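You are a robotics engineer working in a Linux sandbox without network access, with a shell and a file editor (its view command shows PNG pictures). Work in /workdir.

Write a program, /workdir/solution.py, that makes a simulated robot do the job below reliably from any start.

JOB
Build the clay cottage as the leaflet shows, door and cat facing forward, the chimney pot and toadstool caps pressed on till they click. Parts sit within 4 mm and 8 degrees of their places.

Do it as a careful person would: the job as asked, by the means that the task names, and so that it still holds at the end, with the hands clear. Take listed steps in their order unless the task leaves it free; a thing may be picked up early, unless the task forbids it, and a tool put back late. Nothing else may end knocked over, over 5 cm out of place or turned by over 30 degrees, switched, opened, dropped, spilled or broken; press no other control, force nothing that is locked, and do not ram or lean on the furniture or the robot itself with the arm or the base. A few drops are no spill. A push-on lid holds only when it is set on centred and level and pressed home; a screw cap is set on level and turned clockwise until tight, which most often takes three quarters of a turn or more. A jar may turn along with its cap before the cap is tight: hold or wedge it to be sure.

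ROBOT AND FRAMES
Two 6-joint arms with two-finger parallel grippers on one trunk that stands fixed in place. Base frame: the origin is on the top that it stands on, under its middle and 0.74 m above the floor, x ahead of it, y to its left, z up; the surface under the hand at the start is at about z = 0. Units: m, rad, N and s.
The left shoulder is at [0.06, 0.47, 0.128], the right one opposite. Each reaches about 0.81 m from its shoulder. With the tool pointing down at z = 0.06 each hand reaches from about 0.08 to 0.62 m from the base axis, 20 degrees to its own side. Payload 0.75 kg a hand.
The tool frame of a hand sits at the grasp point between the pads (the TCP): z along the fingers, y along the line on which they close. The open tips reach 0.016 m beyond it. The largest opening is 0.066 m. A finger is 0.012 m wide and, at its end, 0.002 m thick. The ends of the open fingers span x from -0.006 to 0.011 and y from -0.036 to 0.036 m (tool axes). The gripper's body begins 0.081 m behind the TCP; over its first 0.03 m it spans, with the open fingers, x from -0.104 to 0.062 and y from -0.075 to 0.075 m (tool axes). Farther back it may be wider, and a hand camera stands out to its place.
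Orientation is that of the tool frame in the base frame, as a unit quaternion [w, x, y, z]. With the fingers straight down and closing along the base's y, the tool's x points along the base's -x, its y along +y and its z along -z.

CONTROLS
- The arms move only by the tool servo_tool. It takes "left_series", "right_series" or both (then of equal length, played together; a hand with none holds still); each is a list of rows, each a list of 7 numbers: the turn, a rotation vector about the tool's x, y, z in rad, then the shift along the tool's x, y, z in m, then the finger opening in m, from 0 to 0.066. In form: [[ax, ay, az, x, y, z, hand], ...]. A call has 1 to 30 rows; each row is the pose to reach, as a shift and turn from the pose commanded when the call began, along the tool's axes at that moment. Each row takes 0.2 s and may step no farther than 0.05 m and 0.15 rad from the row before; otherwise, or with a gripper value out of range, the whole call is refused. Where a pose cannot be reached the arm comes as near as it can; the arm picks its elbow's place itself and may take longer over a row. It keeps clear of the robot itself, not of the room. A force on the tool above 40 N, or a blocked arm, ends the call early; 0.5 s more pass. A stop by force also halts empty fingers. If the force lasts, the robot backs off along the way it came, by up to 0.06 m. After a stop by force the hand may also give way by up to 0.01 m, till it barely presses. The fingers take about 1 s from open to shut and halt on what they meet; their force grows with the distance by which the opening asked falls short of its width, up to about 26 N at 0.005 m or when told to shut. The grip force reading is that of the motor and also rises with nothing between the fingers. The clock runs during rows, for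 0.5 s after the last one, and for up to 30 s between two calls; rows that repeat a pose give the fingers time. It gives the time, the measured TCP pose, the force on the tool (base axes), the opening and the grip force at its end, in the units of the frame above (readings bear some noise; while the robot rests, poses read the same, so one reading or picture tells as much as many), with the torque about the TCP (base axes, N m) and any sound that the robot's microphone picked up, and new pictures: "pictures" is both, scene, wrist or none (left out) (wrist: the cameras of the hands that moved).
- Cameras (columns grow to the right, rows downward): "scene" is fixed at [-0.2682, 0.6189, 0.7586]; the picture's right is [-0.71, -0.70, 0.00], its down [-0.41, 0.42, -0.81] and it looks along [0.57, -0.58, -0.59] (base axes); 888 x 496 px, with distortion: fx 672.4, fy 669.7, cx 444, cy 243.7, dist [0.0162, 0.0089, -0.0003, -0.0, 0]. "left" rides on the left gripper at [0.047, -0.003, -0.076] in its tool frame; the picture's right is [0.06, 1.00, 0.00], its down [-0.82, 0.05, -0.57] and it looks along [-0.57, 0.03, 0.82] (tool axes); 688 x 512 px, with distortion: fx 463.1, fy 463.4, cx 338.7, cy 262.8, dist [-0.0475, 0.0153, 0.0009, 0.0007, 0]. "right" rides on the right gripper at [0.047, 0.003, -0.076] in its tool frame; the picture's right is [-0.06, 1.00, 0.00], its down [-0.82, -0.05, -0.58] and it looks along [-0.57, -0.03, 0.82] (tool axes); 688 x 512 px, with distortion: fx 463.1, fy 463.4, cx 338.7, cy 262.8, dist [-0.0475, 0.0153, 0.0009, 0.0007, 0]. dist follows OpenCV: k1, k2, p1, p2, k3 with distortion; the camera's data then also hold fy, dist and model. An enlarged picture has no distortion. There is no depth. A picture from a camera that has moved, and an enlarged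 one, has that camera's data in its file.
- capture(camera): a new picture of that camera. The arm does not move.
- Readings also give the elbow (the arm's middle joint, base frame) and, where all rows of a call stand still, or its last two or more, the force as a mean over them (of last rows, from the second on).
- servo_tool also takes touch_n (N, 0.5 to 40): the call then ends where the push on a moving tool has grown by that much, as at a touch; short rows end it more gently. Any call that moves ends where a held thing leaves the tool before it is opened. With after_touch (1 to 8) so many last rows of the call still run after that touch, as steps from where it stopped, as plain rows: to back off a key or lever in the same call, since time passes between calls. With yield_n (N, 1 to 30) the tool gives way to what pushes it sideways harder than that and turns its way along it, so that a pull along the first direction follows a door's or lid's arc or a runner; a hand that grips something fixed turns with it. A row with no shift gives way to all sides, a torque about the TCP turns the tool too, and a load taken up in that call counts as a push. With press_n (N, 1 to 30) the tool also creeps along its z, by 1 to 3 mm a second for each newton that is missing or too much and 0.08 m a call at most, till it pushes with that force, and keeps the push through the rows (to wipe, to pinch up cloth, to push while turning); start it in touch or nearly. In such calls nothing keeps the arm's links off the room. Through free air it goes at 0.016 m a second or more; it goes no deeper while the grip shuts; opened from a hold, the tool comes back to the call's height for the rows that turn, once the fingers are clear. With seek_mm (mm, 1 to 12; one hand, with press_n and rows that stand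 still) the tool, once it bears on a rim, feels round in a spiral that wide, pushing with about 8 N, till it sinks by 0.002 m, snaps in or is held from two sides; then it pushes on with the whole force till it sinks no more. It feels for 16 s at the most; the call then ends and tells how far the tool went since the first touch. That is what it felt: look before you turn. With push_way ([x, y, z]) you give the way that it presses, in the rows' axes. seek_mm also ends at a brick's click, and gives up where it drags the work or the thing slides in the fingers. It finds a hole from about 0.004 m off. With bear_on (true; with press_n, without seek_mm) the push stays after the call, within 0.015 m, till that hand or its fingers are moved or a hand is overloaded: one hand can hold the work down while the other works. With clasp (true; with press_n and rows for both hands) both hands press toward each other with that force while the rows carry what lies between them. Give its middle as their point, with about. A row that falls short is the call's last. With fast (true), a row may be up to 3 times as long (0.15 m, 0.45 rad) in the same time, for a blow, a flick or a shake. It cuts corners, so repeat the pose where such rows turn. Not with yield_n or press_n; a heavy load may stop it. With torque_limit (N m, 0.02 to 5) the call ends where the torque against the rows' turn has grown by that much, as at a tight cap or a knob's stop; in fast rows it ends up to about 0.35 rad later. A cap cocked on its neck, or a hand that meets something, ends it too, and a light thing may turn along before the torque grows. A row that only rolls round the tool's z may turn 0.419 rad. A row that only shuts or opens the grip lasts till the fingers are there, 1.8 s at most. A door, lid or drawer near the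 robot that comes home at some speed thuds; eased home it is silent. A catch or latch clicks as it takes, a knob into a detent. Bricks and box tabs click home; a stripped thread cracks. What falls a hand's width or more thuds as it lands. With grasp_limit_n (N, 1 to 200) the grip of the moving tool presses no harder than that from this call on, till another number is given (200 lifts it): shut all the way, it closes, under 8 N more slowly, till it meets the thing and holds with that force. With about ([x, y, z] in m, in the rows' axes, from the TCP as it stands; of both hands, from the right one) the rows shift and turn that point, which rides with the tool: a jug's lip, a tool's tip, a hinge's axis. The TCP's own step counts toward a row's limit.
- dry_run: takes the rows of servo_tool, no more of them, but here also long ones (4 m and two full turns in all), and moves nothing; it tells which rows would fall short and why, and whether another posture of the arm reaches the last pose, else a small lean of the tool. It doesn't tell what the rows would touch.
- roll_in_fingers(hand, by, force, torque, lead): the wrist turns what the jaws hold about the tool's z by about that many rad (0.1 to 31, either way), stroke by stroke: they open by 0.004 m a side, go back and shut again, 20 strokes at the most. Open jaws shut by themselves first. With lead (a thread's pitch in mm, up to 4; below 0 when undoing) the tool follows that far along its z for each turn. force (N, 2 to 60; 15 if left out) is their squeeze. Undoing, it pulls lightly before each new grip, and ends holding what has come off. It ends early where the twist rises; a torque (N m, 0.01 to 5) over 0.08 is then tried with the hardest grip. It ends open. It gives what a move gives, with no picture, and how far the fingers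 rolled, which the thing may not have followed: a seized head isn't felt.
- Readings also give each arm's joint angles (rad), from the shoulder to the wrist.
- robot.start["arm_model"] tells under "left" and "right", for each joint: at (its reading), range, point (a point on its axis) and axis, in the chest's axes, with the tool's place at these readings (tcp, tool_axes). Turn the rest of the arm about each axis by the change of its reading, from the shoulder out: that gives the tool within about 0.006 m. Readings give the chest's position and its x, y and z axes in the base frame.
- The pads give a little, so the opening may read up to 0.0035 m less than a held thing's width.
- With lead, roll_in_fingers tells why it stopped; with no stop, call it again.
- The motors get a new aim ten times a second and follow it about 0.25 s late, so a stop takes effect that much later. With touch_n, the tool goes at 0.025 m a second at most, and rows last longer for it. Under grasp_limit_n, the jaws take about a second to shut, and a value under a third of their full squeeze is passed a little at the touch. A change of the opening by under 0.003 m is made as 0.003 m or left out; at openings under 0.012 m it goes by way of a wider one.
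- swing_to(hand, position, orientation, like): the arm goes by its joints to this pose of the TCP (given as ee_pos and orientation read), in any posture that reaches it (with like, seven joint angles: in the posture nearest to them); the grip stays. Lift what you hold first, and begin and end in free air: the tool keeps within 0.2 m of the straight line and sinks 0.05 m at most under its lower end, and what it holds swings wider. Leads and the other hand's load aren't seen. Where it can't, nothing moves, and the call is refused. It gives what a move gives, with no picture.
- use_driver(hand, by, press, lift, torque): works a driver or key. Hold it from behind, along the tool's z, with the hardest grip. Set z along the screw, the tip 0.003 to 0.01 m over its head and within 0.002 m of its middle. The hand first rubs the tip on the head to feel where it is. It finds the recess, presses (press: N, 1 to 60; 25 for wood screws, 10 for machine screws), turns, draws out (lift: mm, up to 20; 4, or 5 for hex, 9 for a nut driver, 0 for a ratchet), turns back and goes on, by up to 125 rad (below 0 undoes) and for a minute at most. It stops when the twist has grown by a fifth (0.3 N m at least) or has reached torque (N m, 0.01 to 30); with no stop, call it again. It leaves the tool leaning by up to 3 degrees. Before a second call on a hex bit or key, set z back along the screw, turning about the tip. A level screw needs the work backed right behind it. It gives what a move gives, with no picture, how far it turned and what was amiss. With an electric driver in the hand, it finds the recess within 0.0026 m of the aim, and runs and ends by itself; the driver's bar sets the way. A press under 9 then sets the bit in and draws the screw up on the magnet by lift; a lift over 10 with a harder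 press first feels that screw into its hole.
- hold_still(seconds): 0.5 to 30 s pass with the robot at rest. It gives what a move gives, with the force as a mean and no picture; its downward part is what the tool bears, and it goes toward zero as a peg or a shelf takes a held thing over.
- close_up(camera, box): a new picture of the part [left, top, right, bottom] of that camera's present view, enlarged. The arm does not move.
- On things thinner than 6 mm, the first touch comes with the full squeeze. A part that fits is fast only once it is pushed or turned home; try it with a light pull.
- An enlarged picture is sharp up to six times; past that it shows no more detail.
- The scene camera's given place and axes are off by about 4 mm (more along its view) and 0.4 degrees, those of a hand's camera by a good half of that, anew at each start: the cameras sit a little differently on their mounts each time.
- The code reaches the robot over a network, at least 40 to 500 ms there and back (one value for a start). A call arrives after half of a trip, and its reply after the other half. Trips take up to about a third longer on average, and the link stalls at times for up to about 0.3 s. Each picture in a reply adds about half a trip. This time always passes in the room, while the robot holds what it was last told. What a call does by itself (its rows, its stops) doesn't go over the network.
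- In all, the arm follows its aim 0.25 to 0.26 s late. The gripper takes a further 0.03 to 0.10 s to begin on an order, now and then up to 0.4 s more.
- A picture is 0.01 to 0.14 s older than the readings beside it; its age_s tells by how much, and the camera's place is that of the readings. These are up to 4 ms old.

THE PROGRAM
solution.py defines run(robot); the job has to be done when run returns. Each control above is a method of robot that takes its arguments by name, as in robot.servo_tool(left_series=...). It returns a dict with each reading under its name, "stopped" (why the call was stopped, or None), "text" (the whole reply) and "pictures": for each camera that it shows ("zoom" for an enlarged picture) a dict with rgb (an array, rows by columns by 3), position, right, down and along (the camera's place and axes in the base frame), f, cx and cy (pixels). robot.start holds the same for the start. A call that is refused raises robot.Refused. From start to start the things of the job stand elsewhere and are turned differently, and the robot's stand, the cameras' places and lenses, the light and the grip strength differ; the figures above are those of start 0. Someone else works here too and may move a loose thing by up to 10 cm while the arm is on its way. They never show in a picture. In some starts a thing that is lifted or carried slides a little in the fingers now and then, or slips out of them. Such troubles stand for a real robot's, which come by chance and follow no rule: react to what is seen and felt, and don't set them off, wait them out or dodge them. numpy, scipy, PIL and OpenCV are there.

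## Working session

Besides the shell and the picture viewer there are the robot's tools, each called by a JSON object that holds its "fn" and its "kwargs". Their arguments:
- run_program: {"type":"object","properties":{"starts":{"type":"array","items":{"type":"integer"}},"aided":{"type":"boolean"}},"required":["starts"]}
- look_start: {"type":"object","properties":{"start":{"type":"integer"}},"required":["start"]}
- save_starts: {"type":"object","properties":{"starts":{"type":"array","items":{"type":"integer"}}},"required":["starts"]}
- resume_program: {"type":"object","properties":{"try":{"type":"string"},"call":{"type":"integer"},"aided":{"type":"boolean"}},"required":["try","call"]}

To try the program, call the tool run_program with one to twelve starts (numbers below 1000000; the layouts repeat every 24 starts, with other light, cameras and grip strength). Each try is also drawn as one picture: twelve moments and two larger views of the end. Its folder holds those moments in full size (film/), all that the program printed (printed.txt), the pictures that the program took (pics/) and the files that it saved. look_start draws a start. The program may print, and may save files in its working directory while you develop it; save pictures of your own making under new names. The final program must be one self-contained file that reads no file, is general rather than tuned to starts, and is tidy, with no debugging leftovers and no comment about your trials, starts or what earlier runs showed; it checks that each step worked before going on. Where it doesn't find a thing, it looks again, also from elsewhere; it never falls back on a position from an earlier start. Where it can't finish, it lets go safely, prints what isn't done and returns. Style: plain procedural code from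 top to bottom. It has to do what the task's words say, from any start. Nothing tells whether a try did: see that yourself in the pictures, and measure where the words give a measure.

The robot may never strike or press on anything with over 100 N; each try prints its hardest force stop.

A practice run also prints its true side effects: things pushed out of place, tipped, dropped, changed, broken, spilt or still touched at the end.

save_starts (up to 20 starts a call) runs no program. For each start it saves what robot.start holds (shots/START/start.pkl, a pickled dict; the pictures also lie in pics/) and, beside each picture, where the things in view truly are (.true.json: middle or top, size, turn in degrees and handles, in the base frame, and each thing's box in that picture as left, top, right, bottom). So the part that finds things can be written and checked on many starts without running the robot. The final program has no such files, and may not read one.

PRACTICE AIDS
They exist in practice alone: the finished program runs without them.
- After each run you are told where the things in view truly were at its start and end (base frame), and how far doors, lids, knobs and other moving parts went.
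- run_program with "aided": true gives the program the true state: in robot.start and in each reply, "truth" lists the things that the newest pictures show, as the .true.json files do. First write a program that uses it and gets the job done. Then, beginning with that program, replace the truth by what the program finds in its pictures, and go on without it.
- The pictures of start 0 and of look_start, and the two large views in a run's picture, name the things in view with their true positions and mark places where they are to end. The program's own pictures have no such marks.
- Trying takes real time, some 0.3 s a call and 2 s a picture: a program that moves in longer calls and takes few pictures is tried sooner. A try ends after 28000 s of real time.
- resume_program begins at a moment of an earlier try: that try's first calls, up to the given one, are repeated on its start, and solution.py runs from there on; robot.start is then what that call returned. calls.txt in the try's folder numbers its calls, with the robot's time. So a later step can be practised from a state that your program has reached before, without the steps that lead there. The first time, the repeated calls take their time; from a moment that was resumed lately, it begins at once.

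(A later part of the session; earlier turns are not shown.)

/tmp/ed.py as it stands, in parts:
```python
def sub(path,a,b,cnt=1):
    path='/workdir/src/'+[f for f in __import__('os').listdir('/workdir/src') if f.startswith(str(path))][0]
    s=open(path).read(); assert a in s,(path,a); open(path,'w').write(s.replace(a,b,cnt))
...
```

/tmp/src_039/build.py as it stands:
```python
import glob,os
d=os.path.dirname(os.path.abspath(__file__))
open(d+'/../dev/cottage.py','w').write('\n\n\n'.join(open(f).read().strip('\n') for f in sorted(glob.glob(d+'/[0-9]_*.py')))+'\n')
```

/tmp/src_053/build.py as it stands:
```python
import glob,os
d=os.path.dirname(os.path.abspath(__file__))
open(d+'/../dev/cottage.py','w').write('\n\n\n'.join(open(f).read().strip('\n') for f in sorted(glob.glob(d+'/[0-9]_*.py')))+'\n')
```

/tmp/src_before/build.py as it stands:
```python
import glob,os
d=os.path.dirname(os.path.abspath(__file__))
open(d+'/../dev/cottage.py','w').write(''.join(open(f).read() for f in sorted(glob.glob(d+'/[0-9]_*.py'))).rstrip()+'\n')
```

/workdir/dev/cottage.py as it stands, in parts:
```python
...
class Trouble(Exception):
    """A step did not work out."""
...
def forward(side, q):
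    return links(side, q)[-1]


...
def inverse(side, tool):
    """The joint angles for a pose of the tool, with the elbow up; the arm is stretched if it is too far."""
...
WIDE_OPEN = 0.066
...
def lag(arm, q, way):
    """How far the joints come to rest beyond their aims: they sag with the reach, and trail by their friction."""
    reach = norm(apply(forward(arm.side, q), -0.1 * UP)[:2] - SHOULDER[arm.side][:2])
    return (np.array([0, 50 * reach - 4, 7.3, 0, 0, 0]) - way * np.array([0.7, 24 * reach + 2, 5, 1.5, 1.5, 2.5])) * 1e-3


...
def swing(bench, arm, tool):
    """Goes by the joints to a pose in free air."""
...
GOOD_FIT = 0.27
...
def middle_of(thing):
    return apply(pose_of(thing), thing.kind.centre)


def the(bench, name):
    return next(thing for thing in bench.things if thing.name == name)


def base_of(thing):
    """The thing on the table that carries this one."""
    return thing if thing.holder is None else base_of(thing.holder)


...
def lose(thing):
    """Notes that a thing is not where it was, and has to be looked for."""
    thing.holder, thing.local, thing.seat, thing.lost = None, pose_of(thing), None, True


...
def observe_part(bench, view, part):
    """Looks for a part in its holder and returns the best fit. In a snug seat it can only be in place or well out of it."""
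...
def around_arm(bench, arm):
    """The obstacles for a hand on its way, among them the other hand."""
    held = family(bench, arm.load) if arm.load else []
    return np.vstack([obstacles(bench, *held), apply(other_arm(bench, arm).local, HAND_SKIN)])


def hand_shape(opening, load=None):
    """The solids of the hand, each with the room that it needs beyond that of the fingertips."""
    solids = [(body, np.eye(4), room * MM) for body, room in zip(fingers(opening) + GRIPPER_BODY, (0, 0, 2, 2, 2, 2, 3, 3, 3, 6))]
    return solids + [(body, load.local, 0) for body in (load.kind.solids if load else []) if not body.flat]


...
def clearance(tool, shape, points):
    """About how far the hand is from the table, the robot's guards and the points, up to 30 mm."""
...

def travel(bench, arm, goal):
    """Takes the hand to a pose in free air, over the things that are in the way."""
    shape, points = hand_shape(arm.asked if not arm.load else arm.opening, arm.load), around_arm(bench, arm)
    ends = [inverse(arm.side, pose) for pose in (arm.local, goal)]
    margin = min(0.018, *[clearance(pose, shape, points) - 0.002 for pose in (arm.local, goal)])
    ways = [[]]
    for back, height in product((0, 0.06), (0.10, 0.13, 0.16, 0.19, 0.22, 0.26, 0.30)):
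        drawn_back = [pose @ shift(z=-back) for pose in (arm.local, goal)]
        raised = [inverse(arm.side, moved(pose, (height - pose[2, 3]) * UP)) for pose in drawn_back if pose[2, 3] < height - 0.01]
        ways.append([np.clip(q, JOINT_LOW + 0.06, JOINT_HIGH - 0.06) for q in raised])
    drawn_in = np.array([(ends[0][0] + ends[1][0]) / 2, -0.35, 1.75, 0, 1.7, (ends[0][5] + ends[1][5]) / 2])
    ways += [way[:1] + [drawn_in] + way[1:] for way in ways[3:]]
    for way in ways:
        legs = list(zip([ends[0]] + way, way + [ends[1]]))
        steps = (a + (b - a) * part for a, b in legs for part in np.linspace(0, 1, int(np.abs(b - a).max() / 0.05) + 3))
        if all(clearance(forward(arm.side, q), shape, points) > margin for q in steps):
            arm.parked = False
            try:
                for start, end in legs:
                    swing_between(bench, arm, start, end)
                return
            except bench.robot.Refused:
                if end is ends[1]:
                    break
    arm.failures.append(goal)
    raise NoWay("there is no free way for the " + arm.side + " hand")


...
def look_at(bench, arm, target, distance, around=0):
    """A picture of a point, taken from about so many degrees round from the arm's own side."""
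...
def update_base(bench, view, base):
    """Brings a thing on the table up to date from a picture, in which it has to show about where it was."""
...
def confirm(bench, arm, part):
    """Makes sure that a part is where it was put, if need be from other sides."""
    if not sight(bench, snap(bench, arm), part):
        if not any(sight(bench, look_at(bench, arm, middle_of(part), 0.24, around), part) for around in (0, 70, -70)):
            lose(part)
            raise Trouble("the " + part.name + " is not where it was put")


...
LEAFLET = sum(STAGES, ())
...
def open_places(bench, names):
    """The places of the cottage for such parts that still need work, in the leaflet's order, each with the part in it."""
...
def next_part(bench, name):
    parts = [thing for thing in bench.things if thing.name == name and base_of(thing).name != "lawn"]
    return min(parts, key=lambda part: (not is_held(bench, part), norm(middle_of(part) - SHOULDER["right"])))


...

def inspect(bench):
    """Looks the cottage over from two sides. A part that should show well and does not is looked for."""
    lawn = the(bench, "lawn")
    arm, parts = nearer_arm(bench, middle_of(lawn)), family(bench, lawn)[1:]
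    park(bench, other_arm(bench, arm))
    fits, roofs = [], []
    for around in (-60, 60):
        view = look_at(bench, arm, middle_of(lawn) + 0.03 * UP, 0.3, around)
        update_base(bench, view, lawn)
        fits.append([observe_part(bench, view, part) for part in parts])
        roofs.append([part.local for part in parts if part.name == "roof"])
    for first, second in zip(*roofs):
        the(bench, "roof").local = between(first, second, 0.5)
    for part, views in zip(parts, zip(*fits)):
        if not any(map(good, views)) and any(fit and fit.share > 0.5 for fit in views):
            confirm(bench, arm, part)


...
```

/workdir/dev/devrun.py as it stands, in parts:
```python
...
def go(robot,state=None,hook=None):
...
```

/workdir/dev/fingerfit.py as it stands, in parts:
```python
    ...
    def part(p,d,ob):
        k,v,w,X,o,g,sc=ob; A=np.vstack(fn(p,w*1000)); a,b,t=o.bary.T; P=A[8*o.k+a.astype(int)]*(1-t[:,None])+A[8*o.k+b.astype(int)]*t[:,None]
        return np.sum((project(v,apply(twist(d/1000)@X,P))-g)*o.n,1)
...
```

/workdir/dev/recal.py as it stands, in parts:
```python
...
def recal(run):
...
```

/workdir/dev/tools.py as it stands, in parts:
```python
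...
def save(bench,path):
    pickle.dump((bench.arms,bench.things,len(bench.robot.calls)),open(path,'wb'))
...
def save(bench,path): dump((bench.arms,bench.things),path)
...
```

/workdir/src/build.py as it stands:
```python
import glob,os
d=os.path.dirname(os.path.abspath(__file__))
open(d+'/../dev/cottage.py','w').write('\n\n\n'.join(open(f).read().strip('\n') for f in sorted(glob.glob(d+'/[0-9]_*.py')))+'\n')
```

```bash
cd /workdir; cat src/3_vision.py; grep -n "fence" src/2_shapes.py; cat dev/surv.py | head -60; cat dev/recal.py
```

```text
# ---------------------------------------------------------------- fitting shapes to a picture

# For each colour, against that of the table: the middle and the spread of log(red / green) and of
# log(blue / green), and the range of log(brightness).
COLOURS = {
    "green": (-0.68, -0.55, 0.25, 0.25, -1.9, 0.6), "red": (1.05, 0.25, 0.42, 0.2, -2.0, 0.3),
    "orange": (0.68, -0.8, 0.2, 0.32, -1.5, 0.2), "brown": (0.3, -0.15, 0.14, 0.16, -1.9, -0.55),
    "wood": (0.22, -0.24, 0.08, 0.13, -0.9, 0.25), "cream": (0.0, -0.06, 0.05, 0.06, -0.7, 0.6),
    "white": (-0.01, 0.15, 0.06, 0.055, -0.45, 1.0), "slate": (-0.15, 0.17, 0.09, 0.1, -1.2, 0.05),
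    "blue": (-0.65, 0.9, 0.35, 0.35, -2.0, 0.0), "yellow": (0.08, -0.35, 0.08, 0.18, -0.2, 0.6),
    "black": (0.0, 0.17, 0.3, 0.3, -4.0, -0.75), "steel": (-0.02, 0.18, 0.07, 0.09, -0.9, 1.2),
}


def tone(view, rgb):
    """Redness, blueness and brightness against the table's, and how nearly one channel and all three are overexposed."""
    level = np.log((rgb + 6) / (view.table + 6))
    glare = [np.clip((channel - 232) / 18, 0, 1) for channel in (rgb.max(-1), rgb.min(-1))]
    return np.stack([level[..., 0] - level[..., 1], level[..., 2] - level[..., 1], level[..., 1], *glare], -1)


def likeness(tones, colour, shade=0.0):
    red, blue, red_spread, blue_spread, dark, bright = COLOURS[colour]
    off = ((tones[..., 0] - red) / red_spread) ** 2 + ((tones[..., 1] - blue) / blue_spread) ** 2
    off = off / (1 + 3 * tones[..., 4 if colour == "white" else 3] + 2 * shade)
    off = off + ((np.clip(tones[..., 2], dark - shade, bright) - tones[..., 2]) / 0.15) ** 2
    return 1 / (1 + (off / 3) ** 2)


def table_colour(rgb, guess):
    """The colour near the guess that fills much of the picture, or the guess if there is none."""
    pixels, colour = cv2.blur(rgb, (5, 5))[::6, ::6].reshape(-1, 3), guess
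    for width in (0.12, 0.08, 0.05):
        off = abs(tone(Record(table=colour), pixels))
        alike = (off[:, 0] < width) & (off[:, 1] < width) & (off[:, 2] < 0.5)
        if alike.mean() < 0.08:
            return guess
        colour = np.median(pixels[alike], 0)
    return colour


def project(view, points):
    return points[..., :2] / np.maximum(points[..., 2:], 1e-3) * view.focal + view.centre


def sample(image, pixels, border=cv2.BORDER_REPLICATE):
    places = pixels.reshape(-1, pixels.shape[-2], 2).astype(np.float32)
    return cv2.remap(image, places, None, cv2.INTER_LINEAR, borderMode=border).reshape(pixels.shape[:-1] + image.shape[2:])


def hidden(eye, points, body, grow=0.0):
    """Which of the points a solid hides from the eye."""
    rays = points - eye
    nearest = np.clip(rays @ (body.centre - eye) / np.sum(rays * rays, 1), 0, 1)
    near = np.flatnonzero(norm(eye + nearest[:, None] * rays - body.centre, axis=1) < body.radius + 2 * abs(grow))
    result = np.zeros(len(points), bool)
    if len(near):
        rate = rays[near] @ body.planes[:, :3].T
        rate[abs(rate) < 1e-12] = 1e-12
        crossing = -(body.planes[:, :3] @ eye + body.planes[:, 3] - grow) / rate
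        result[near] = np.where(rate < 0, crossing, 0).max(1) < np.where(rate > 0, crossing, 1).min(1).clip(None, 1)
    return result


def outline(view, seen, solids, others, spacing, whole=False):
    """Points on the edges of a shape that show in the picture, with their outward normals there.

    Seen is the shape's pose in the camera's frame; others are such poses, with solids, of what may hide it.
    """
    eye, rows = inv(seen)[:3, 3], [np.zeros((0, 7))]
    for k, body in enumerate(solids):
        facing = body.sides[..., :3] @ eye + body.sides[..., 3] > 0
        corners, rim = apply(seen, body.points), facing[0] != facing[1]
        shown = (rim | (facing[0] & body.sharp)) & (corners[body.ends, 2] > 0.01).all(1)
        if not shown.any():
            continue
        pixels, (a, b) = project(view, corners), body.ends[shown].T
        lengths = np.minimum(norm(pixels[b] - pixels[a], axis=1), 4000)
        pitch = spacing / 2.5 if body.colour.startswith("hole in ") else spacing
        marks = np.arange(pitch / 2, lengths.sum(), pitch)
        edge = np.searchsorted(np.cumsum(lengths), marks).clip(0, len(lengths) - 1)
        part, a, b = 1 - (np.cumsum(lengths)[edge] - marks) / lengths[edge], a[edge], b[edge]
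        part = part * corners[a, 2] / (part * corners[a, 2] + (1 - part) * corners[b, 2])
        normals = unit(pixels[b] - pixels[a])[:, ::-1] * [1, -1]
        normals *= np.sign(np.sum(normals * (pixels[a] - project(view, apply(seen, body.centre))), 1) + 1e-9)[:, None]
        rows.append(np.c_[body.points[a] + part[:, None] * (body.points[b] - body.points[a]), normals,
                          np.full(len(a), k), rim[shown][edge]])
    rows = np.vstack(rows)
    total = len(rows)
    if total and not whole:
        rows = rows[sample(view.free, project(view, apply(seen, rows[:, :3])), cv2.BORDER_CONSTANT) > 0.99]
    points, normals, owner = rows[:, :3], rows[:, 3:5], rows[:, 5].astype(int)
    colours = np.array([body.colour for body in solids])[owner]
    shown, inner = np.ones(len(rows), bool), rows[:, 6] == 0
    outward = np.c_[normals, np.zeros(len(rows))] @ seen[:3, :3] * apply(seen, points)[:, 2:] / view.focal
    beyond = eye + 3 * (points + 2.5 * outward - eye)
    for k, body in enumerate(solids):
        if not body.flat and len(solids) > 1:
            shown &= (owner == k) | ~hidden(eye, points, body, -1e-5)
            if (colours == body.colour).any():
                inner |= (owner != k) & (colours == body.colour) & hidden(eye, beyond, body)
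    for pose, bodies in others:
        nearer = apply(inv(pose) @ seen, points + unit(eye - points) * 0.003)
        for body in bodies:
            if not body.flat:
                shown &= ~hidden(inv(pose)[:3, 3], nearer, body, 0.001)
    return Record(points=points[shown], normals=normals[shown], outward=outward[shown], colours=colours[shown],
                  inner=inner[shown], share=shown.sum() / max(total, 1))


def profiles(view, seen, line, reach):
    """How well each spot across each point of an outline suits as that edge, and the light there."""
    pixels = project(view, apply(seen, line.points))
    across = pixels[:, None] + np.arange(-reach - 3, reach + 4)[:, None] * line.normals[:, None]
    along = line.normals[:, None, ::-1] * [1, -1]
    rgb = np.maximum(sum(sample(view.rgb, across + side * along) for side in (-1.3, 0, 1.3)) / 3, 0)
    tones = tone(view, rgb)
    inside, outside = (tones[:, :-6] + tones[:, 1:-5]) / 2, (tones[:, 6:] + tones[:, 5:-1]) / 2
    step = tones[:, 4:-2] - tones[:, 2:-4]
    contrast, fit = np.sqrt(step[..., :3] ** 2 @ [1.5, 1.5, 1]), np.zeros(step.shape[:2])
    for colour in set(line.colours):
        k = line.colours == colour
        if colour.startswith("hole in "):
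            darker = np.clip(step[k, :, 2] * 10, 0, 1) * np.clip((outside[k, :, 2] - inside[k, :, 2]) * 6, 0, 1)
            fit[k] = likeness(outside[k], colour.split()[-1]) * darker
        else:
            apart = np.where(line.inner[k, None], 0.6, 1 - 0.7 * likeness(outside[k], colour))
            fit[k] = (0.1 + 0.9 * likeness(inside[k], colour, view.shade)) * apart
    suits = contrast / (contrast + 0.15) * fit * (sample(view.free, across[:, 3:-3], cv2.BORDER_CONSTANT) > 0.99)
    return pixels, suits, (rgb / 255) ** 2.2


def edges(view, seen, line, reach):
    """The picture's best edge near each point of an outline, to a fraction of a pixel, and how well it suits."""
    pixels, suits, light = profiles(view, seen, line, reach)
    rows = np.arange(len(pixels))[:, None]
    best = (suits * np.exp(-0.5 * (np.arange(-reach, reach + 1) / reach) ** 2)).argmax(1)[:, None]
    window = light[rows, best + np.arange(7)]
    window = window / (window.mean(1, keepdims=True) + 0.005)
    slope = np.sum(np.diff(window, axis=1) * (window[:, 4:6].mean(1) - window[:, 1:3].mean(1))[:, None], 2)
    slope = np.maximum(slope - 0.25 * slope[:, 1:5].max(1, keepdims=True), 0) * [0.3, 1, 1, 1, 1, 0.3] + 1e-9
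    offset = best[:, 0] - reach + slope @ np.arange(-2.5, 3) / slope.sum(1)
    return pixels + line.normals * offset[:, None], suits[rows, best][:, 0]


def slopes(view, seen, line):
    """How far each point of an outline moves outward in the picture for a twist of the shape."""
    points = apply(seen, line.points)
    depth = -np.sum(line.normals * points[:, :2], 1) / points[:, 2]
    gradient = (np.c_[line.normals, depth] * view.focal / points[:, 2:]) @ seen[:3, :3]
    return np.c_[gradient, np.cross(line.points, gradient)]


def rough_fit(view, seen, line, cov):
    """The pose within the covariance that lays the outline on the most edges, by a narrowing random search."""
    random, root = np.random.default_rng(0), np.linalg.cholesky(cov)
    effect = slopes(view, seen, line) @ root
    reach = int(np.clip(3 * np.percentile(norm(effect, axis=1), 80), 4, 45))
    suits = profiles(view, seen, line, reach)[1].astype(np.float32)
    trials = np.vstack([np.zeros(6), random.normal(size=(1500, 6))])
    for blur in np.geomspace(max(reach / 7, 1), 1, 4):
        soft = cv2.GaussianBlur(cv2.dilate(suits, np.ones((1, 2 * int(blur / 2) + 1))), (0, 1), blur)
        soft = np.pad(soft - soft.mean(1, keepdims=True), ((0, 0), (1, 1)))
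        columns = np.clip(np.rint(trials @ effect.T) + reach + 1, 0, 2 * reach + 2).astype(int)
        worth = soft[np.arange(len(effect)), columns].mean(1) - 0.002 * np.sum(trials * trials, 1)
        best = trials[np.argsort(-worth)[:40]]
        scatter = inv(np.linalg.cholesky(4 * np.eye(6) + effect.T @ effect / len(effect) / (blur / 2) ** 2))
        trials = np.vstack([best, np.repeat(best, 20, 0) + random.normal(size=(800, 6)) @ scatter])
    return seen @ twist(root @ best[0])


def track(view, guess, solids, cov, others=(), spacing=4.0):
    """Fits a shape to the picture from a guess of its pose in the camera's frame; None if too little shows."""
    line = outline(view, guess, solids, others, spacing * 1.5)
    if len(line.points) < 8:
        return None
    seen, prior = rough_fit(view, guess, line, cov), inv(cov)
    for reach in (5, 3, 2):
        line = outline(view, seen, solids, others, spacing)
        if len(line.points) < 12:
            return None
        found, suits = edges(view, seen, line, reach)
        for _ in range(4):
            misses = np.sum((found - project(view, apply(seen, line.points))) * line.normals, 1)
            effect, weights = slopes(view, seen, line), 0.3 * spacing * suits / (1 + (misses / (0.3 * reach)) ** 2)
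            info, away = effect.T @ (effect * weights[:, None]), untwist(inv(guess) @ seen)
            pull = effect.T @ (weights * misses)
            step = np.linalg.solve(info + prior, pull - prior @ away)
            seen = seen @ twist(step)
    return Record(seen=seen, info=info, pull=pull - info @ step, cov=inv(info + prior), share=line.share, count=len(misses),
                  score=float(np.mean(suits * (abs(misses) < 1.2))))


def colour_match(view, seen, solids):
    """How well the solids of a shape show their own colours in the picture; a small one counts as much as a large one."""
    eye, matches = inv(seen)[:3, 3], []
    for body in solids:
        points = body.centre + 0.6 * (body.points - body.centre)
        for other in solids:
            points = points if other is body or other.flat else points[~hidden(eye, points, other)]
        if len(points) > 3 and body.colour in COLOURS:
            matches.append(likeness(tone(view, sample(view.rgb, project(view, apply(seen, points)))), body.colour, 0.4).mean())
    return np.mean(matches) if matches else 0.0
136:    fence = [solid(block(0, 0, 0, 12.7, 44, 6, 0.5), "white"), solid(block(0, 0, 22.4, 29.2, 40, 3), "white")]
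137:    fence += [solid(block(x, 0, 12, 38, 7.7, 5.3, 0.6), "white") for x in (-18, -6, 6, 18)]
154:    lawn_holes += [hole("fence", x, -62, 0, [44.8, 6.8], "green") for x in (-66, 16)]
155:    rack_holes = [hole(holds, 0, 34.3 * (k - 2.5), 0, [46.5 if holds == "fence" else 54.5, 8.5], "wood")
156:                  for k, holds in enumerate(("door", "wall", "wall", "wall", "fence", "fence"))]
177:        "fence": kind(fence, "white", 2),
"""Replays the survey of recorded runs: python3 dev/surv.py RUN_startS ..."""
import os; os.environ['OMP_NUM_THREADS']=os.environ['OPENBLAS_NUM_THREADS']='1'
import sys; sys.path.insert(0,'/workdir/dev')
from tools import *
cv2.setNumThreads(1)
def pic(path):
    p=json.load(open(path[:-4]+'.json')); p['rgb']=cv2.imread(path)[:,:,::-1].copy(); return p
class Replay:
    Refused=KeyError
    def __init__(s,run):
        s.d='/workdir/runs/'+run; s.calls=pickle.load(open(s.d+'/calls.pkl','rb')); s.k=0
        s.pics=sorted(glob.glob(s.d+'/pics/*.png'),key=lambda f:int(os.path.basename(f).split('_')[0]))[3:]
        s.start=dict(pickle.load(open('/workdir/shots/%d/start.pkl'%(int(run.split('start')[1])%24),'rb')))
        s.start['pictures']={k:pic(s.d+'/pics/000_%s.png'%k) for k in('left','right','scene')}
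        st=s.start
        for side in ('left','right'):   # the readings at the start, from the picture's pose and the first mount
            pass
    def __getattr__(s,n):
        def g(**k):
            name,_,r=s.calls[s.k]; s.k+=1
            if name!=n or s.k>30: raise Trouble('replay ends')
            r=dict(r)
            if k.get('pictures'): f=s.pics.pop(0); r['pictures']={f.split('_')[-1][:-4]:pic(f)}
            return r
        return g
def replay(run):
    R=Replay(run); arms,_=load(sorted(glob.glob(R.d+'/st/*.pkl'),key=lambda f:int(os.path.basename(f)[:-4]))[0])
    b=Record(robot=R,arms={s:new_arm(s,R.start) for s in SHOULDER},things=[],clicks=0)
    for s,a in b.arms.items():
        ref=pickle.load(open('/workdir/shots/0/start.pkl','rb')); a.mount=new_arm(s,ref).mount
    note(b,R.start)
    try: C.survey(b)
    except Trouble as e: print(e)
    return b
if __name__=='__main__':
    for run in sys.argv[1:]:
        t0=time.time(); b=replay(run)
        print(run,'%.0fs'%(time.time()-t0),[(t.name,mm(middle_of(t))[:2].round().tolist(),round(heading(t.local))) for t in b.things if t.holder is None],flush=True)
"""Rebuilds a self-contained run's calibration from its pictures."""
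from surv import *
def recal(run):
    d='/workdir/runs/'+run; ref=pickle.load(open('/workdir/shots/0/start.pkl','rb')); st=dict(ref)
    st['pictures']={k:pic(d+'/pics/000_%s.png'%k) for k in('left','right')}
    b=Record(arms={s:new_arm(s,st) for s in SHOULDER},things=[],clicks=0); M={s:new_arm(s,ref).mount for s in SHOULDER}
    def view(f,opening=.066):
        side=f[:-4].split('_')[-1]; a=b.arms[side]; p=pic(f); a.q=inverse(side,camera_of(p)@inv(M[side])); a.local=forward(side,a.q+a.offsets); a.opening=opening
        return view_of(a,p)
    for s,a in b.arms.items(): a.mount=M[s]; calibrate_mount(a,view(d+'/pics/000_%s.png'%s))
    fs=sorted(glob.glob(d+'/pics/*.png'),key=lambda f:int(os.path.basename(f).split('_')[0]))[3:17]; V=[view(f) for f in fs]; S=[]
    for name,count in KIT.items(): take_stock(b,V,name,count,S)
    calibrate(b,S); return b,view
```

```bash
cd /workdir; cat dev/tools.py | head -120; ls runs | tr '\n' ' ' | tail -c 1500; tail -30 runs/052_start212/log.txt
```

```text
import sys,pickle,glob,json,time; sys.path.insert(0,'/workdir/dev')
import cottage as C
from cottage import *
np.set_printoptions(linewidth=220,precision=2,suppress=True)
def draw(view,items,scale=1,box=None,others=()):
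    im=np.clip(view.rgb,0,255).astype(np.uint8)[:,:,::-1].copy(); x0,y0=(box or (0,0))[:2]
    if box: im=im[box[1]:box[3],box[0]:box[2]]
    im=cv2.resize(im,None,fx=scale,fy=scale,interpolation=cv2.INTER_CUBIC if scale>1 else cv2.INTER_AREA)
    for i,(X,m) in enumerate(items):
        o=outline(view,X,m,[it for j,it in enumerate(items) if j!=i]+list(others),spacing=5/scale)
        for u,s in zip((project(view,apply(X,o.points))-[x0,y0]+.5)*scale-.5,o.inner): cv2.circle(im,tuple(np.int32(u.clip(-1e4,1e4)*16)),10,(255,255,0) if s else (255,0,255),-1,cv2.LINE_AA,4)
    return im
def overlay(bench,view,scale=1,box=None): return draw(view,[(inv(view.pose)@pose_of(t),shape_of(bench,t)) for t in bench.things],scale,box)
def sheet(ims,cols,path='/workdir/v/a.png'):
    H,W=max(i.shape[0] for i in ims),max(i.shape[1] for i in ims); ims=[np.pad(i,((0,H-i.shape[0]),(0,W-i.shape[1]),(0,0))) for i in ims]
    while len(ims)%cols: ims.append(ims[0]*0)
    cv2.imwrite(path,np.vstack([np.hstack(ims[i:i+cols]) for i in range(0,len(ims),cols)]))
def heading(p): return np.degrees(np.arctan2(p[1,0],p[0,0]) if abs(p[2,2])>.7 else np.arctan2(p[1,2],p[0,2]))
def truth(start):
    out={}
    for f in glob.glob(f'/workdir/shots/{start%24}/pics/*.true.json'):
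        for t in json.load(open(f))['things']: out[(t['name'],tuple(t['centre']))]=t
    return list(out.values())
class Log:
    """robot proxy: records calls"""
    def __init__(s,r): s.r=r; s.start=r.start; s.Refused=r.Refused; s.calls=[]; s.last=r.start; s.base=0
    def __getattr__(s,n):
        f=getattr(s.r,n)
        def g(**k):
            try: r=f(**k)
            except s.Refused as e: s.calls.append((n,k,{'refused':str(e)})); say('   REFUSED #%d'%(len(s.calls)+s.base),n,e); raise
            s.calls.append((n,k,{a:b for a,b in r.items() if a!='pictures'}))
            if 'clock' in r: s.last=r
            if r.get('stopped'): say('   STOPPED #%d'%(len(s.calls)+s.base),n,r['stopped'],r.get('heard'))
            return r
        return g
def mkbench(robot):
    b=Record(robot=Log(robot),arms={s:new_arm(s,robot.start) for s in('left','right')},things=[],clicks=0); note(b,robot.start); return b
def save(bench,path):
    pickle.dump((bench.arms,bench.things,len(bench.robot.calls)),open(path,'wb'))
def mm(x): return (np.asarray(x)*1000).round(2)
def named(b,n): return [t for t in b.things if t.name==n]
# ---- dev logging: wraps module functions
import functools,os
LOG=[]; PICS=[]
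def say(*a):
    with open('log.txt','a') as f: print(*a,file=f)
def fs(f): return 'None' if not f else 's%.2f n%d sh%.2f'%(f.score,f.count,f.share)
def wrap(name,after=None,before=None):
    f=getattr(C,name); f=getattr(f,'orig',f)
    def g(*a,**k):
        x=before(*a,**k) if before else None
        r=f(*a,**k)
        if after: after(r,x,*a,**k)
        return r
    g.orig=f; setattr(C,name,g); globals()[name]=g
def dpose(a,b):
    d=untwist(inv(a)@b); return '%s %s'%((d[:3]*1e3).round(1),np.degrees(d[3:]).round(1))
def instrument(b,pics=True):
    os.makedirs('ov',exist_ok=True); os.makedirs('st',exist_ok=True); n=lambda: len(b.robot.calls)+b.robot.base
    wrap('locate',lambda r,x,bench,view,t,*a: say('    obs',t.name,fs(r),r and dpose(t.local,view.pose@r.seen),a or ''))
    wrap('observe_part',lambda r,x,bench,view,t: say('    part',t.name,fs(r),dpose(x,t.local)),lambda bench,view,t:t.local.copy())
    TR=[]
    wrap('track',lambda r,x,*a,**k:(TR.append(r),TR.__delitem__(slice(0,-12))))
    FL=[]
    wrap('fit_load',lambda r,x,*a:(FL.append(r),FL.__delitem__(slice(0,-30))))
    def ol(r,x,bench,view):
        p=view.arm.load; say('    load',p.name,r,'w%.1f'%(view.arm.opening*1e3),*['| %.2f %s'%(f[0],dpose(p.taken,f[1])) for f in FL[x:]])
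    wrap('observe_load',ol,lambda *a:FL.clear() or 0)
    wrap('measure_load',lambda r,x,bench,own,side: say('    SIDE',own.arm.load.name,r,dpose(x,own.arm.load.taken),[round(f[0],2) for f in FL[:1]+FL[-4:]]),lambda bench,own,side:FL.clear() or own.arm.load.taken.copy())
    wrap('inspect',lambda r,x,bench: say('  INSPECTED',[(p.name,mm(offset(p,p.local)[:3]).round(1).tolist(),round(norm(offset(p,p.local)[3:])/DEG,1)) for p in family(bench,the(bench,'lawn'))[1:] if norm(offset(p,p.local))>1e-4]),lambda bench:say('  inspect #%d'%n()))
    wrap('survey',lambda r,x,bench: say('survey',[(t.name,mm(middle_of(t))[:2].round().tolist(),round(heading(t.local))) for t in b.things if t.holder is None]))
    wrap('check_way_round',lambda r,x,bench,t: say('    WAY',t.name,dpose(x,t.local),[f and round(f.score,2) for f in TR[-1-len(OTHER_WAYS[t.name]):]]),lambda bench,t:t.local.copy())
    def gl(r,x,bench,arm,goal,stride=.02,free=True,**k):
        p=arm.load.local[:3,3] if arm.load else PINCH
        say('      glide #%d'%n(),'free' if free else 'TOUCH','by',(1e3*(apply(goal,p)-apply(x,p))).round(1),'miss',(1e3*miss(arm,goal,p)).round(1),'F',r[arm.side+'_wrist_force'],r['stopped'] or '')
    wrap('glide',gl,lambda bench,arm,*a,**k:arm.local.copy())
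    def sn(r,x,bench,arm):
        r.n=n(); say('   snap #%d'%r.n,arm.side); flush(b); PICS.append(r)
    wrap('snap',sn)
    wrap('plan_step',lambda r,x,bench,part,*a: say(' plan',part.name,r[0].arm.side,'cost %.1f'%r[0].cost,'grip',np.degrees(np.arccos(-r[0].grip.tool[2,2])).round(),'to',r[1] and r[1].name,mm(r[2].seat[:3,3]),'cpu %.1f'%(time.process_time()-x)),lambda *a:time.process_time())
    wrap('examine',None,lambda bench,arm: say('  examine #%d'%n()))
    for name in ('pick','put','press','find','centre_roof'): wrap(name,None,lambda bench,part,*a,name=name: say('  %s %s #%d t=%.0f'%(name,part.name,n(),b.robot.last['clock'])))
    wrap('seek',lambda r,x,bench,arm: say('   SEEK',mm(arm.local[:3,3]-x),[l for l in bench.robot.last['text'].split('\n') if 'first touch' in l]),lambda bench,arm:arm.local[:3,3].copy())
    wrap('lower',lambda r,x,*a: say('   lower',r))
    C.print=lambda *a: say(' TROUBLE #%d'%n(),*a[1:]) if a[0].startswith('Trying') else (say(*a),print(*a))
    def br(bench,names): flush(b); save(b,'st/%d.pkl'%n()); say('BRING',[p[1].holds for p in open_places(b,names)[:1]],'#%d'%n())
    wrap('work',None,br)
    def pl(r,x,bench,arm,aims,**k):
        extra=[l for l in r['text'].split('\n') if any(w in l.lower() for w in('click','thud','sound','heard','short','crack','slip'))]
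        if extra: say('      TEXT #%d'%n(),extra)
        if sys._getframe(2).f_code.co_name=='press': say('      push #%d'%n(),mm(apply(arm.local,PINCH)),r[arm.side+'_wrist_force'],r[arm.side+'_moment'],r['stopped'] or '')
    wrap('play',pl)
    sight0=C.sight
    def sg(*a):
        try: return sight0(*a)
        finally: flush(b)
    C.sight=sg
def flush(b):
    while PICS:
        v=PICS.pop()
        if b.things:
            dump((Record(**{**vars(v),'maps':{},'rgb':v.rgb.clip(0,255).astype(np.uint8),'free':v.free.astype(np.uint8)}),b.arms,b.things),'ov/%d.pkl'%v.n)
class P(pickle.Pickler):
    def persistent_id(s,o): return IDS.get(id(o))
class U(pickle.Unpickler):
    def persistent_load(s,k): return KINDS[k[0]] if len(k)==1 else KINDS[k[0]].sockets[k[1]]
IDS={id(k):(n,) for n,k in KINDS.items()}; IDS.update({id(s):(n,i) for n,k in KINDS.items() for i,s in enumerate(k.sockets)})
def dump(o,path):
    with open(path,'wb') as f: P(f).dump(o)
def load(path):
    o=U(open(path,'rb')).load()
    for x in o:
        if isinstance(x,dict):
            for a in x.values(): vars(a).setdefault('failures',[])
    return o
def save(bench,path): dump((bench.arms,bench.things),path)
def resume(robot,path):
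    arms,things=load(path)
    for a in arms.values(): a.name='hand'; a.parked=getattr(a,'parked',False); a.trim=a.trim if a.trim.ndim==1 else np.zeros(6)
9 024_start20 024_start21 024_start22 025_start15 025_start17 025_start21 025_start22 026_start21 027_start21 028_start21 029_start13 029_start15 029_start16 029_start17 029_start21 029_start22 029_start23 029_start9 030_start23 031_start0 031_start1 031_start10 031_start11 031_start2 031_start4 032_start48 032_start49 032_start50 032_start51 032_start52 032_start53 032_start54 032_start55 033_start56 033_start57 033_start58 033_start59 033_start60 033_start61 033_start62 033_start63 034_start64 034_start65 034_start66 034_start67 034_start68 034_start69 034_start70 034_start71 035_start72 035_start73 035_start74 035_start75 035_start76 035_start85 035_start93 035_start94 036_start73 037_start73 038_start77 038_start78 038_start79 038_start80 038_start81 038_start82 038_start83 038_start84 038_start86 038_start87 038_start88 038_start89 039_start100 039_start109 039_start117 039_start118 039_start90 039_start91 039_start92 039_start95 039_start96 039_start97 039_start98 039_start99 040_start117 041_start117 042_start117 043_start117 044_start117 045_start90 046_start90 052_start117 052_start212 052_start229 052_start235 052_start248 052_start253 052_start75 052_start90 053_start101 053_start102 053_start103 053_start104 053_start105 053_start106 053_start107 053_start108 053_start110 053_start111 054_start108 055_start112 055_start113 055_start114 055_start115 055_start116 055_start119 055_start120 055_start121 055_start122 055_start123 056_start116 057_start116 058_start116     part roof s0.72 n305 sh0.51 [-0.   0.6 -0.7] [ 0.5 -0.  -0.1]
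    part pot s0.62 n65 sh0.77 [0. 0. 0.] [0. 0. 0.]
    part cat s0.52 n83 sh0.46 [0. 0. 0.] [ 0.  0. -0.]
    part light None [-0.  0.  0.] [-0. -0.  0.]
    part stem None [-0. -0.  0.] [ 0. -0.  0.]
    part cap s0.64 n49 sh0.61 [0. 0. 0.] [0. 0. 0.]
    part stem None [-0.  0.  0.] [ 0. -0.  0.]
    part cap s0.61 n53 sh0.62 [0. 0. 0.] [0. 0. 0.]
   snap #692 right
    obs lawn s0.47 n721 sh0.36 [-0.2  0.3 -0. ] [ 0.3 -0.1  0.2] 
    part door None [0. 0. 0.] [0. 0. 0.]
    part wall None [0. 0. 0.] [0. 0. 0.]
    part wall None [0. 0. 0.] [-0. -0.  0.]
    part wall None [0. 0. 0.] [-0. -0.  0.]
    part fence s0.30 n72 sh0.43 [0. 0. 0.] [ 0.  0. -0.]
    part fence s0.28 n76 sh0.42 [0. 0. 0.] [ 0.  0. -0.]
    part log None [ 0. -0.  0.] [ 0.  0. -0.]
    part log None [0. 0. 0.] [-0. -0.  0.]
    part log None [-0.  0.  0.] [ 0. -0.  0.]
    part log None [ 0. -0.  0.] [ 0. -0.  0.]
    part roof s0.71 n306 sh0.53 [ 0.1 -0.4  0.6] [-0.5 -0.5  0.1]
    part pot s0.59 n70 sh0.75 [0. 0. 0.] [0. 0. 0.]
    part cat s0.51 n81 sh0.44 [0. 0. 0.] [ 0.  0. -0.]
    part light None [-0.  0.  0.] [-0. -0.  0.]
    part stem None [-0. -0.  0.] [ 0. -0.  0.]
    part cap s0.59 n62 sh0.60 [0. 0. 0.] [0. 0. 0.]
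    part stem None [-0.  0.  0.] [ 0. -0.  0.]
    part cap s0.59 n62 sh0.60 [0. 0. 0.] [0. 0. 0.]
  INSPECTED [('roof', [-0.6, -0.2, -1.9], np.float64(0.7))]
The cottage is built.
```

```bash
cd /workdir; cat > dev/insp.py <<'E'
import glob,re,collections,numpy as np
S=collections.defaultdict(list)
for f in sorted(glob.glob('/workdir/runs/0[345]*/log.txt')):
    cur=None
    for l in open(f):
        if l.startswith('  inspect #'): cur=[]; n=l.split()[-1]
        elif cur is not None and l.startswith('   snap'): cur.append([])
        elif cur and l.startswith('    part'):
            w=l.split(); cur[-1].append((w[1],None if w[2]=='None' else (float(w[2][1:]),int(w[3][1:]),float(w[4][2:]))))
        elif cur is not None and (l.startswith('  INSPECTED') or 'TROUBLE' in l):
            if len(cur)>=2:
                for a,b in zip(cur[0],cur[1]): S[a[0]].append((f.split('/')[-2],n,a[1],b[1]))
            cur=None
for k,v in S.items():
    A=np.array([x for r in v for x in r[2:] if x]); 
    print(k,len(v),'none both',sum(not r[2] and not r[3] for r in v),'share pct',np.percentile(A[:,2],[1,10,50,90]).round(2) if len(A) else '')
    for lo,hi in((0,.15),(.15,.25),(.25,.35),(.35,.5),(.5,1.1)):
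        m=(A[:,2]>=lo)&(A[:,2]<hi)
        if m.any(): print('    share',lo,hi,'n',m.sum(),'score pct',np.percentile(A[m,0],[0,1,5,20,50]).round(2),'below .27:',(A[m,0]<.27).sum(),'below .22:',(A[m,0]<.22).sum())
for k,v in S.items():
    for r in v:
        if any(x and x[2]>.3 and x[0]<.27 for x in r[2:]): print(k,r)
E
python3 dev/insp.py
```

```text
door 133 none both 87 share pct [0.36 0.36 0.48 0.76]
    share 0.35 0.5 n 47 score pct [0.38 0.4  0.53 0.63 0.73] below .27: 0 below .22: 0
    share 0.5 1.1 n 45 score pct [0.47 0.52 0.58 0.64 0.68] below .27: 0 below .22: 0
wall 399 none both 261 share pct [0.51 0.52 0.56 0.6 ]
    share 0.35 0.5 n 2 score pct [0.56 0.56 0.57 0.61 0.68] below .27: 0 below .22: 0
    share 0.5 1.1 n 274 score pct [0.35 0.42 0.46 0.55 0.62] below .27: 0 below .22: 0
log 532 none both 348 share pct [0.3  0.4  0.61 0.73]
    share 0.25 0.35 n 29 score pct [0.71 0.71 0.72 0.75 0.77] below .27: 0 below .22: 0
    share 0.35 0.5 n 16 score pct [0.6  0.6  0.61 0.68 0.76] below .27: 0 below .22: 0
    share 0.5 1.1 n 322 score pct [0.39 0.45 0.51 0.56 0.62] below .27: 0 below .22: 0
light 133 none both 87 share pct [0.57 0.63 0.65 0.68]
    share 0.5 1.1 n 92 score pct [0.29 0.31 0.48 0.53 0.58] below .27: 0 below .22: 0
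roof 87 none both 0 share pct [0.45 0.47 0.52 0.54]
    share 0.35 0.5 n 37 score pct [0.71 0.71 0.72 0.73 0.75] below .27: 0 below .22: 0
    share 0.5 1.1 n 137 score pct [0.69 0.69 0.71 0.72 0.74] below .27: 0 below .22: 0
pot 87 none both 0 share pct [0.71 0.73 0.76 0.77]
    share 0.5 1.1 n 174 score pct [0.53 0.54 0.56 0.6  0.62] below .27: 0 below .22: 0
fence 86 none both 0 share pct [0.2  0.27 0.43 0.46]
    share 0.15 0.25 n 12 score pct [0.38 0.38 0.39 0.42 0.45] below .27: 0 below .22: 0
    share 0.25 0.35 n 20 score pct [0.38 0.38 0.4  0.41 0.47] below .27: 0 below .22: 0
    share 0.35 0.5 n 140 score pct [0.28 0.29 0.33 0.36 0.49] below .27: 0 below .22: 0
cat 43 none both 0 share pct [0.34 0.44 0.46 0.49]
    share 0.25 0.35 n 2 score pct [0.44 0.44 0.44 0.45 0.48] below .27: 0 below .22: 0
    share 0.35 0.5 n 79 score pct [0.44 0.46 0.46 0.48 0.51] below .27: 0 below .22: 0
    share 0.5 1.1 n 5 score pct [0.46 0.46 0.47 0.48 0.5 ] below .27: 0 below .22: 0
stem 86 none both 86 share pct Traceback (most recent call last):
  File "/workdir/dev/insp.py", line 18, in <module>
    m=(A[:,2]>=lo)&(A[:,2]<hi)
       ~^^^^^
IndexError: too many indices for array: array is 1-dimensional, but 2 were indexed
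```

```bash
cd /workdir; cat dev/ed.py; cat > /tmp/e1.py <<'E'
import sys; sys.path.insert(0,'/workdir/dev')
from ed import *
sub(6,'''def travel(bench, arm, goal):
    """Takes the hand to a pose in free air, over the things that are in the way."""
    shape, points = hand_shape(arm.asked if not arm.load else arm.opening, arm.load), around_arm(bench, arm)
    ends = [inverse(arm.side, pose) for pose in (arm.local, goal)]
    margin = min(0.018, *[clearance(pose, shape, points) - 0.002 for pose in (arm.local, goal)])
''','''def margin(tool, tight_spots, most, growth):
    """The room that a swinging hand needs. It may be less near the ends of its way, where there is no more."""
    return min(most, *[room + growth * (norm(tool[:2, 3] - pose[:2, 3]) + 0.04 * norm(tool[:3, :3] - pose[:3, :3]))
                       for pose, room in tight_spots])


def travel(bench, arm, goal):
    """Takes the hand to a pose in free air, over the things that are in the way, and well clear of them if it can."""
    shape, points = hand_shape(arm.asked if not arm.load else arm.opening, arm.load), around_arm(bench, arm)
    ends = [inverse(arm.side, pose) for pose in (arm.local, goal)]
    tight_spots = [(pose, clearance(pose, shape, points) - 0.002) for pose in (arm.local, goal)]
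''')
sub(6,'''    for way in ways:
        legs = list(zip([ends[0]] + way, way + [ends[1]]))
        steps = (a + (b - a) * part for a, b in legs for part in np.linspace(0, 1, int(np.abs(b - a).max() / 0.05) + 3))
        if all(clearance(forward(arm.side, q), shape, points) > margin for q in steps):
''','''    for (most, growth), way in product(((0.025, 0.2), (0.018, 0)), ways):
        legs = list(zip([ends[0]] + way, way + [ends[1]]))
        steps = (a + (b - a) * part for a, b in legs for part in np.linspace(0, 1, int(np.abs(b - a).max() / 0.04) + 3))
        tools = (forward(arm.side, q) for q in steps)
        if all(clearance(tool, shape, points) > margin(tool, tight_spots, most, growth) for tool in tools):
''')
sub(8,'''def inspect(bench):
    """Looks the cottage over from two sides. A part that should show well and does not is looked for."""
''','''def scores(fits):
    """How well a part fits each picture in which it shows."""
    return [fit.score for fit in fits if fit and fit.share > 0.2]


def look_closer(bench, arm, part, fits):
    """Looks at a doubtful part from three more sides. Unless it fits most of the pictures, it is not in its place."""
    for around in (0, 70, -70):
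        with suppress(NoWay):
            view = look_at(bench, arm, middle_of(part), 0.24, around)
            update_base(bench, view, base_of(part))
            fits += (observe_part(bench, view, part),)
    if np.median(scores(fits)) < GOOD_FIT:
        lose(part)
        raise Trouble("the " + part.name + " does not sit in its place")


def inspect(bench):
    """Looks the cottage over from two sides, and more closely at a part that does not show as it should."""
''')
sub(8,'''    for part, views in zip(parts, zip(*fits)):
        if not any(map(good, views)) and any(fit and fit.share > 0.5 for fit in views):
            confirm(bench, arm, part)
''','''    for part, own in zip(parts, zip(*fits)):
        if min(scores(own), default=1) < GOOD_FIT:
            look_closer(bench, arm, part, own)
''')
E
python3 /tmp/e1.py; python3 src/build.py; grep -n "margin\|scores" dev/cottage.py; tail -5 runs/055_start116/calls.txt; cat dev/stub_drops.py
```

```text
def sub(path,a,b,cnt=1):
    path='/workdir/src/'+[f for f in __import__('os').listdir('/workdir/src') if f.startswith(str(path))][0]
    s=open(path).read(); assert a in s,(path,a); open(path,'w').write(s.replace(a,b,cnt))
def redef(path,name,text):
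    import re
    path='/workdir/src/'+[f for f in __import__('os').listdir('/workdir/src') if f.startswith(str(path))][0]
    s=open(path).read(); a=s.index('def '+name+'('); m=re.search(r'\n\n\n(?=\S)|\n*\Z',s[a:]); 
    open(path,'w').write(s[:a]+text.strip('\n')+s[a+m.start():])
644:def uncovered(view, shapes, margin):
653:                cv2.polylines(free, [hull], True, 0, 2 * margin + 1)
1029:    """Fits a held part to one picture after the other; returns the sum of the scores and its pose in the tool's frame."""
1409:def margin(tool, tight_spots, most, growth):
1431:        if all(clearance(tool, shape, points) > margin(tool, tight_spots, most, growth) for tool in tools):
1969:def scores(fits):
1981:    if np.median(scores(fits)) < GOOD_FIT:
2000:        if min(scores(own), default=1) < GOOD_FIT:
669 1116.4 s swing_to
670 1117.3 s servo_tool
671 1120.5 s swing_to
672 1121.4 s servo_tool
673 1124.0 s swing_to
import sys; sys.path.insert(0,'/workdir/dev')
import devrun, drops
def run(robot): devrun.go(robot,None,drops.hook)
```

```bash
cd /workdir; sed -i 's/def margin(tool/def room_needed(tool/; s/> margin(tool, tight/> room_needed(tool, tight/' src/6_plans.py; python3 src/build.py
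cat > dev/mk116.py <<'E'
import sys; sys.path.insert(0,'/workdir/dev')
from recal import *
b,view=recal('055_start116'); lawn=the(b,'lawn')
for name in LEAFLET:
    for holder,place,part in open_places(b,[name]):
        p=next_part(b,name); p.holder,p.local,p.seat,p.clicked,p.known_way_round=holder,place.seat,place,True,True
print([(t.name,t.holder and t.holder.name) for t in b.things]); print(open_places(b,LEAFLET))
for a in b.arms.values(): a.parked=True
save(b,'/workdir/v/st116.pkl')
E
python3 dev/mk116.py; sed -n 120,140p dev/tools.py
cat > solution.py <<'E'
import sys; sys.path.insert(0,'/workdir/dev')
import devrun
from tools import *
def hook(b):
    for a in b.arms.values(): a.aim=forward(a.side,a.q-lag(a,a.q,0)); a.asked=WIDE_OPEN; swing(b,a,a.local)
    C.STAGES=(C.LEAFLET,)
def run(robot): devrun.go(robot,'/workdir/v/st116.pkl',hook)
E
```

```text
[('lawn', None), ('rack', None), ('door', 'lawn'), ('wall', 'lawn'), ('wall', 'lawn'), ('wall', 'lawn'), ('fence', 'lawn'), ('fence', 'lawn'), ('stand', None), ('log', 'lawn'), ('log', 'lawn'), ('log', 'lawn'), ('log', 'lawn'), ('roof', 'lawn'), ('leaflet', None), ('cap', 'stem'), ('cap', 'stem'), ('cat', 'lawn'), ('pot', 'roof'), ('light', 'lawn'), ('stem', 'lawn'), ('stem', 'lawn')]
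[]
    for a in arms.values(): a.name='hand'; a.parked=getattr(a,'parked',False); a.trim=a.trim if a.trim.ndim==1 else np.zeros(6)
    for t in things:
        for k,x in dict(floor=0.,known_way_round=False,clicked=t.seat is not None,misfits=[]).items(): vars(t).setdefault(k,x)
    b=Record(robot=Log(robot),arms=arms,things=things,clicks=0); b.robot.base=int(os.path.basename(path)[:-4]); return b
def loadview(path):
    v,arms,things=load(path); v.rgb=v.rgb.astype(np.float32); v.free=v.free.astype(np.float32); v.shade=0.
    for a in arms.values(): a.parked=getattr(a,'parked',False)
    return Record(arms=arms,things=things),v
```

```bash
cd /workdir; mkdir -p v/s116; cp v/st116.pkl v/s116/673.pkl; sed -i 's#/workdir/v/st116.pkl#/workdir/v/s116/673.pkl#' solution.py; cat solution.py
```

```text
import sys; sys.path.insert(0,'/workdir/dev')
import devrun
from tools import *
def hook(b):
    for a in b.arms.values(): a.aim=forward(a.side,a.q-lag(a,a.q,0)); a.asked=WIDE_OPEN; swing(b,a,a.local)
    C.STAGES=(C.LEAFLET,)
def run(robot): devrun.go(robot,'/workdir/v/s116/673.pkl',hook)
```

{"fn": "resume_program", "kwargs": {"try": "055_start116", "call": 673}}

```text
start 116: the program ran to its end; ended at 1551 s after 220 calls; force stops 0; side effects: none; picture: runs/059_start116/film.png
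truly, at the start (base frame, m): cottage lawn middle [0.266, -0.171, 0.008], turned -89.0 degrees; battery tea light middle [0.102, -0.162, 0.018], turned 154.0 degrees; blue door wall middle [0.215, 0.004, 0.039], turned 0.0 degrees; window wall middle [0.215, 0.039, 0.039], turned 0.0 degrees; window wall middle [0.215, 0.073, 0.039], turned 0.0 degrees; window wall middle [0.215, 0.107, 0.039], turned 0.0 degrees; corner log middle [0.196, -0.346, 0.039], turned -90.0 degrees; corner log middle [0.196, -0.39, 0.039], turned -90.0 degrees; corner log middle [0.244, -0.346, 0.039], turned -90.0 degrees; corner log middle [0.244, -0.39, 0.039], turned -90.0 degrees; cottage roof middle [0.333, 0.087, 0.028], turned 168.0 degrees; toadstool stem middle [0.385, -0.248, 0.023], turned 79.0 degrees; toadstool stem middle [0.134, -0.046, 0.023], turned 119.0 degrees; picket fence middle [0.215, 0.175, 0.024], turned 0.0 degrees; picket fence middle [0.215, 0.141, 0.024], turned 0.0 degrees; cat figure middle [0.324, -0.489, 0.026], turned 137.0 degrees
truly, at the end (base frame, m): cottage lawn middle [0.266, -0.171, 0.008], turned -89.0 degrees; blue door wall middle [0.244, -0.147, 0.039], turned -89.0 degrees; window wall middle [0.28, -0.11, 0.039], turned 1.0 degrees; corner log middle [0.316, -0.109, 0.039], turned -43.0 degrees; corner log middle [0.244, -0.111, 0.039], turned -134.0 degrees; corner log middle [0.245, -0.183, 0.039], turned -119.0 degrees; cottage roof middle [0.28, -0.145, 0.094], turned -89.0 degrees; toadstool stem middle [0.271, -0.243, 0.028], turned 89.0 degrees; toadstool stem middle [0.317, -0.23, 0.028], turned -145.0 degrees; picket fence middle [0.204, -0.189, 0.024], turned -89.0 degrees; picket fence middle [0.202, -0.106, 0.024],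 turned 91.0 degrees; cat figure middle [0.217, -0.24, 0.031], turned -89.0 degrees; chimney pot middle [0.311, -0.181, 0.12], turned -73.0 degrees; toadstool cap middle [0.271, -0.243, 0.052], turned -125.0 degrees; toadstool cap middle [0.317, -0.23, 0.052], turned -134.0 degrees; orange t-shirt middle [0.288, 0.535, 0.022], its own corners (two of the hem, then the upper outer ends) [[0.338, 0.558, 0.003], [0.284, 0.529, 0.002], [0.256, 0.597, 0.001], [0.332, 0.42, 0.002]], the middle of its top edge [0.243, 0.5, 0.002], 22% lying open
The cottage is built.
calls 220 clock 1550.9
```

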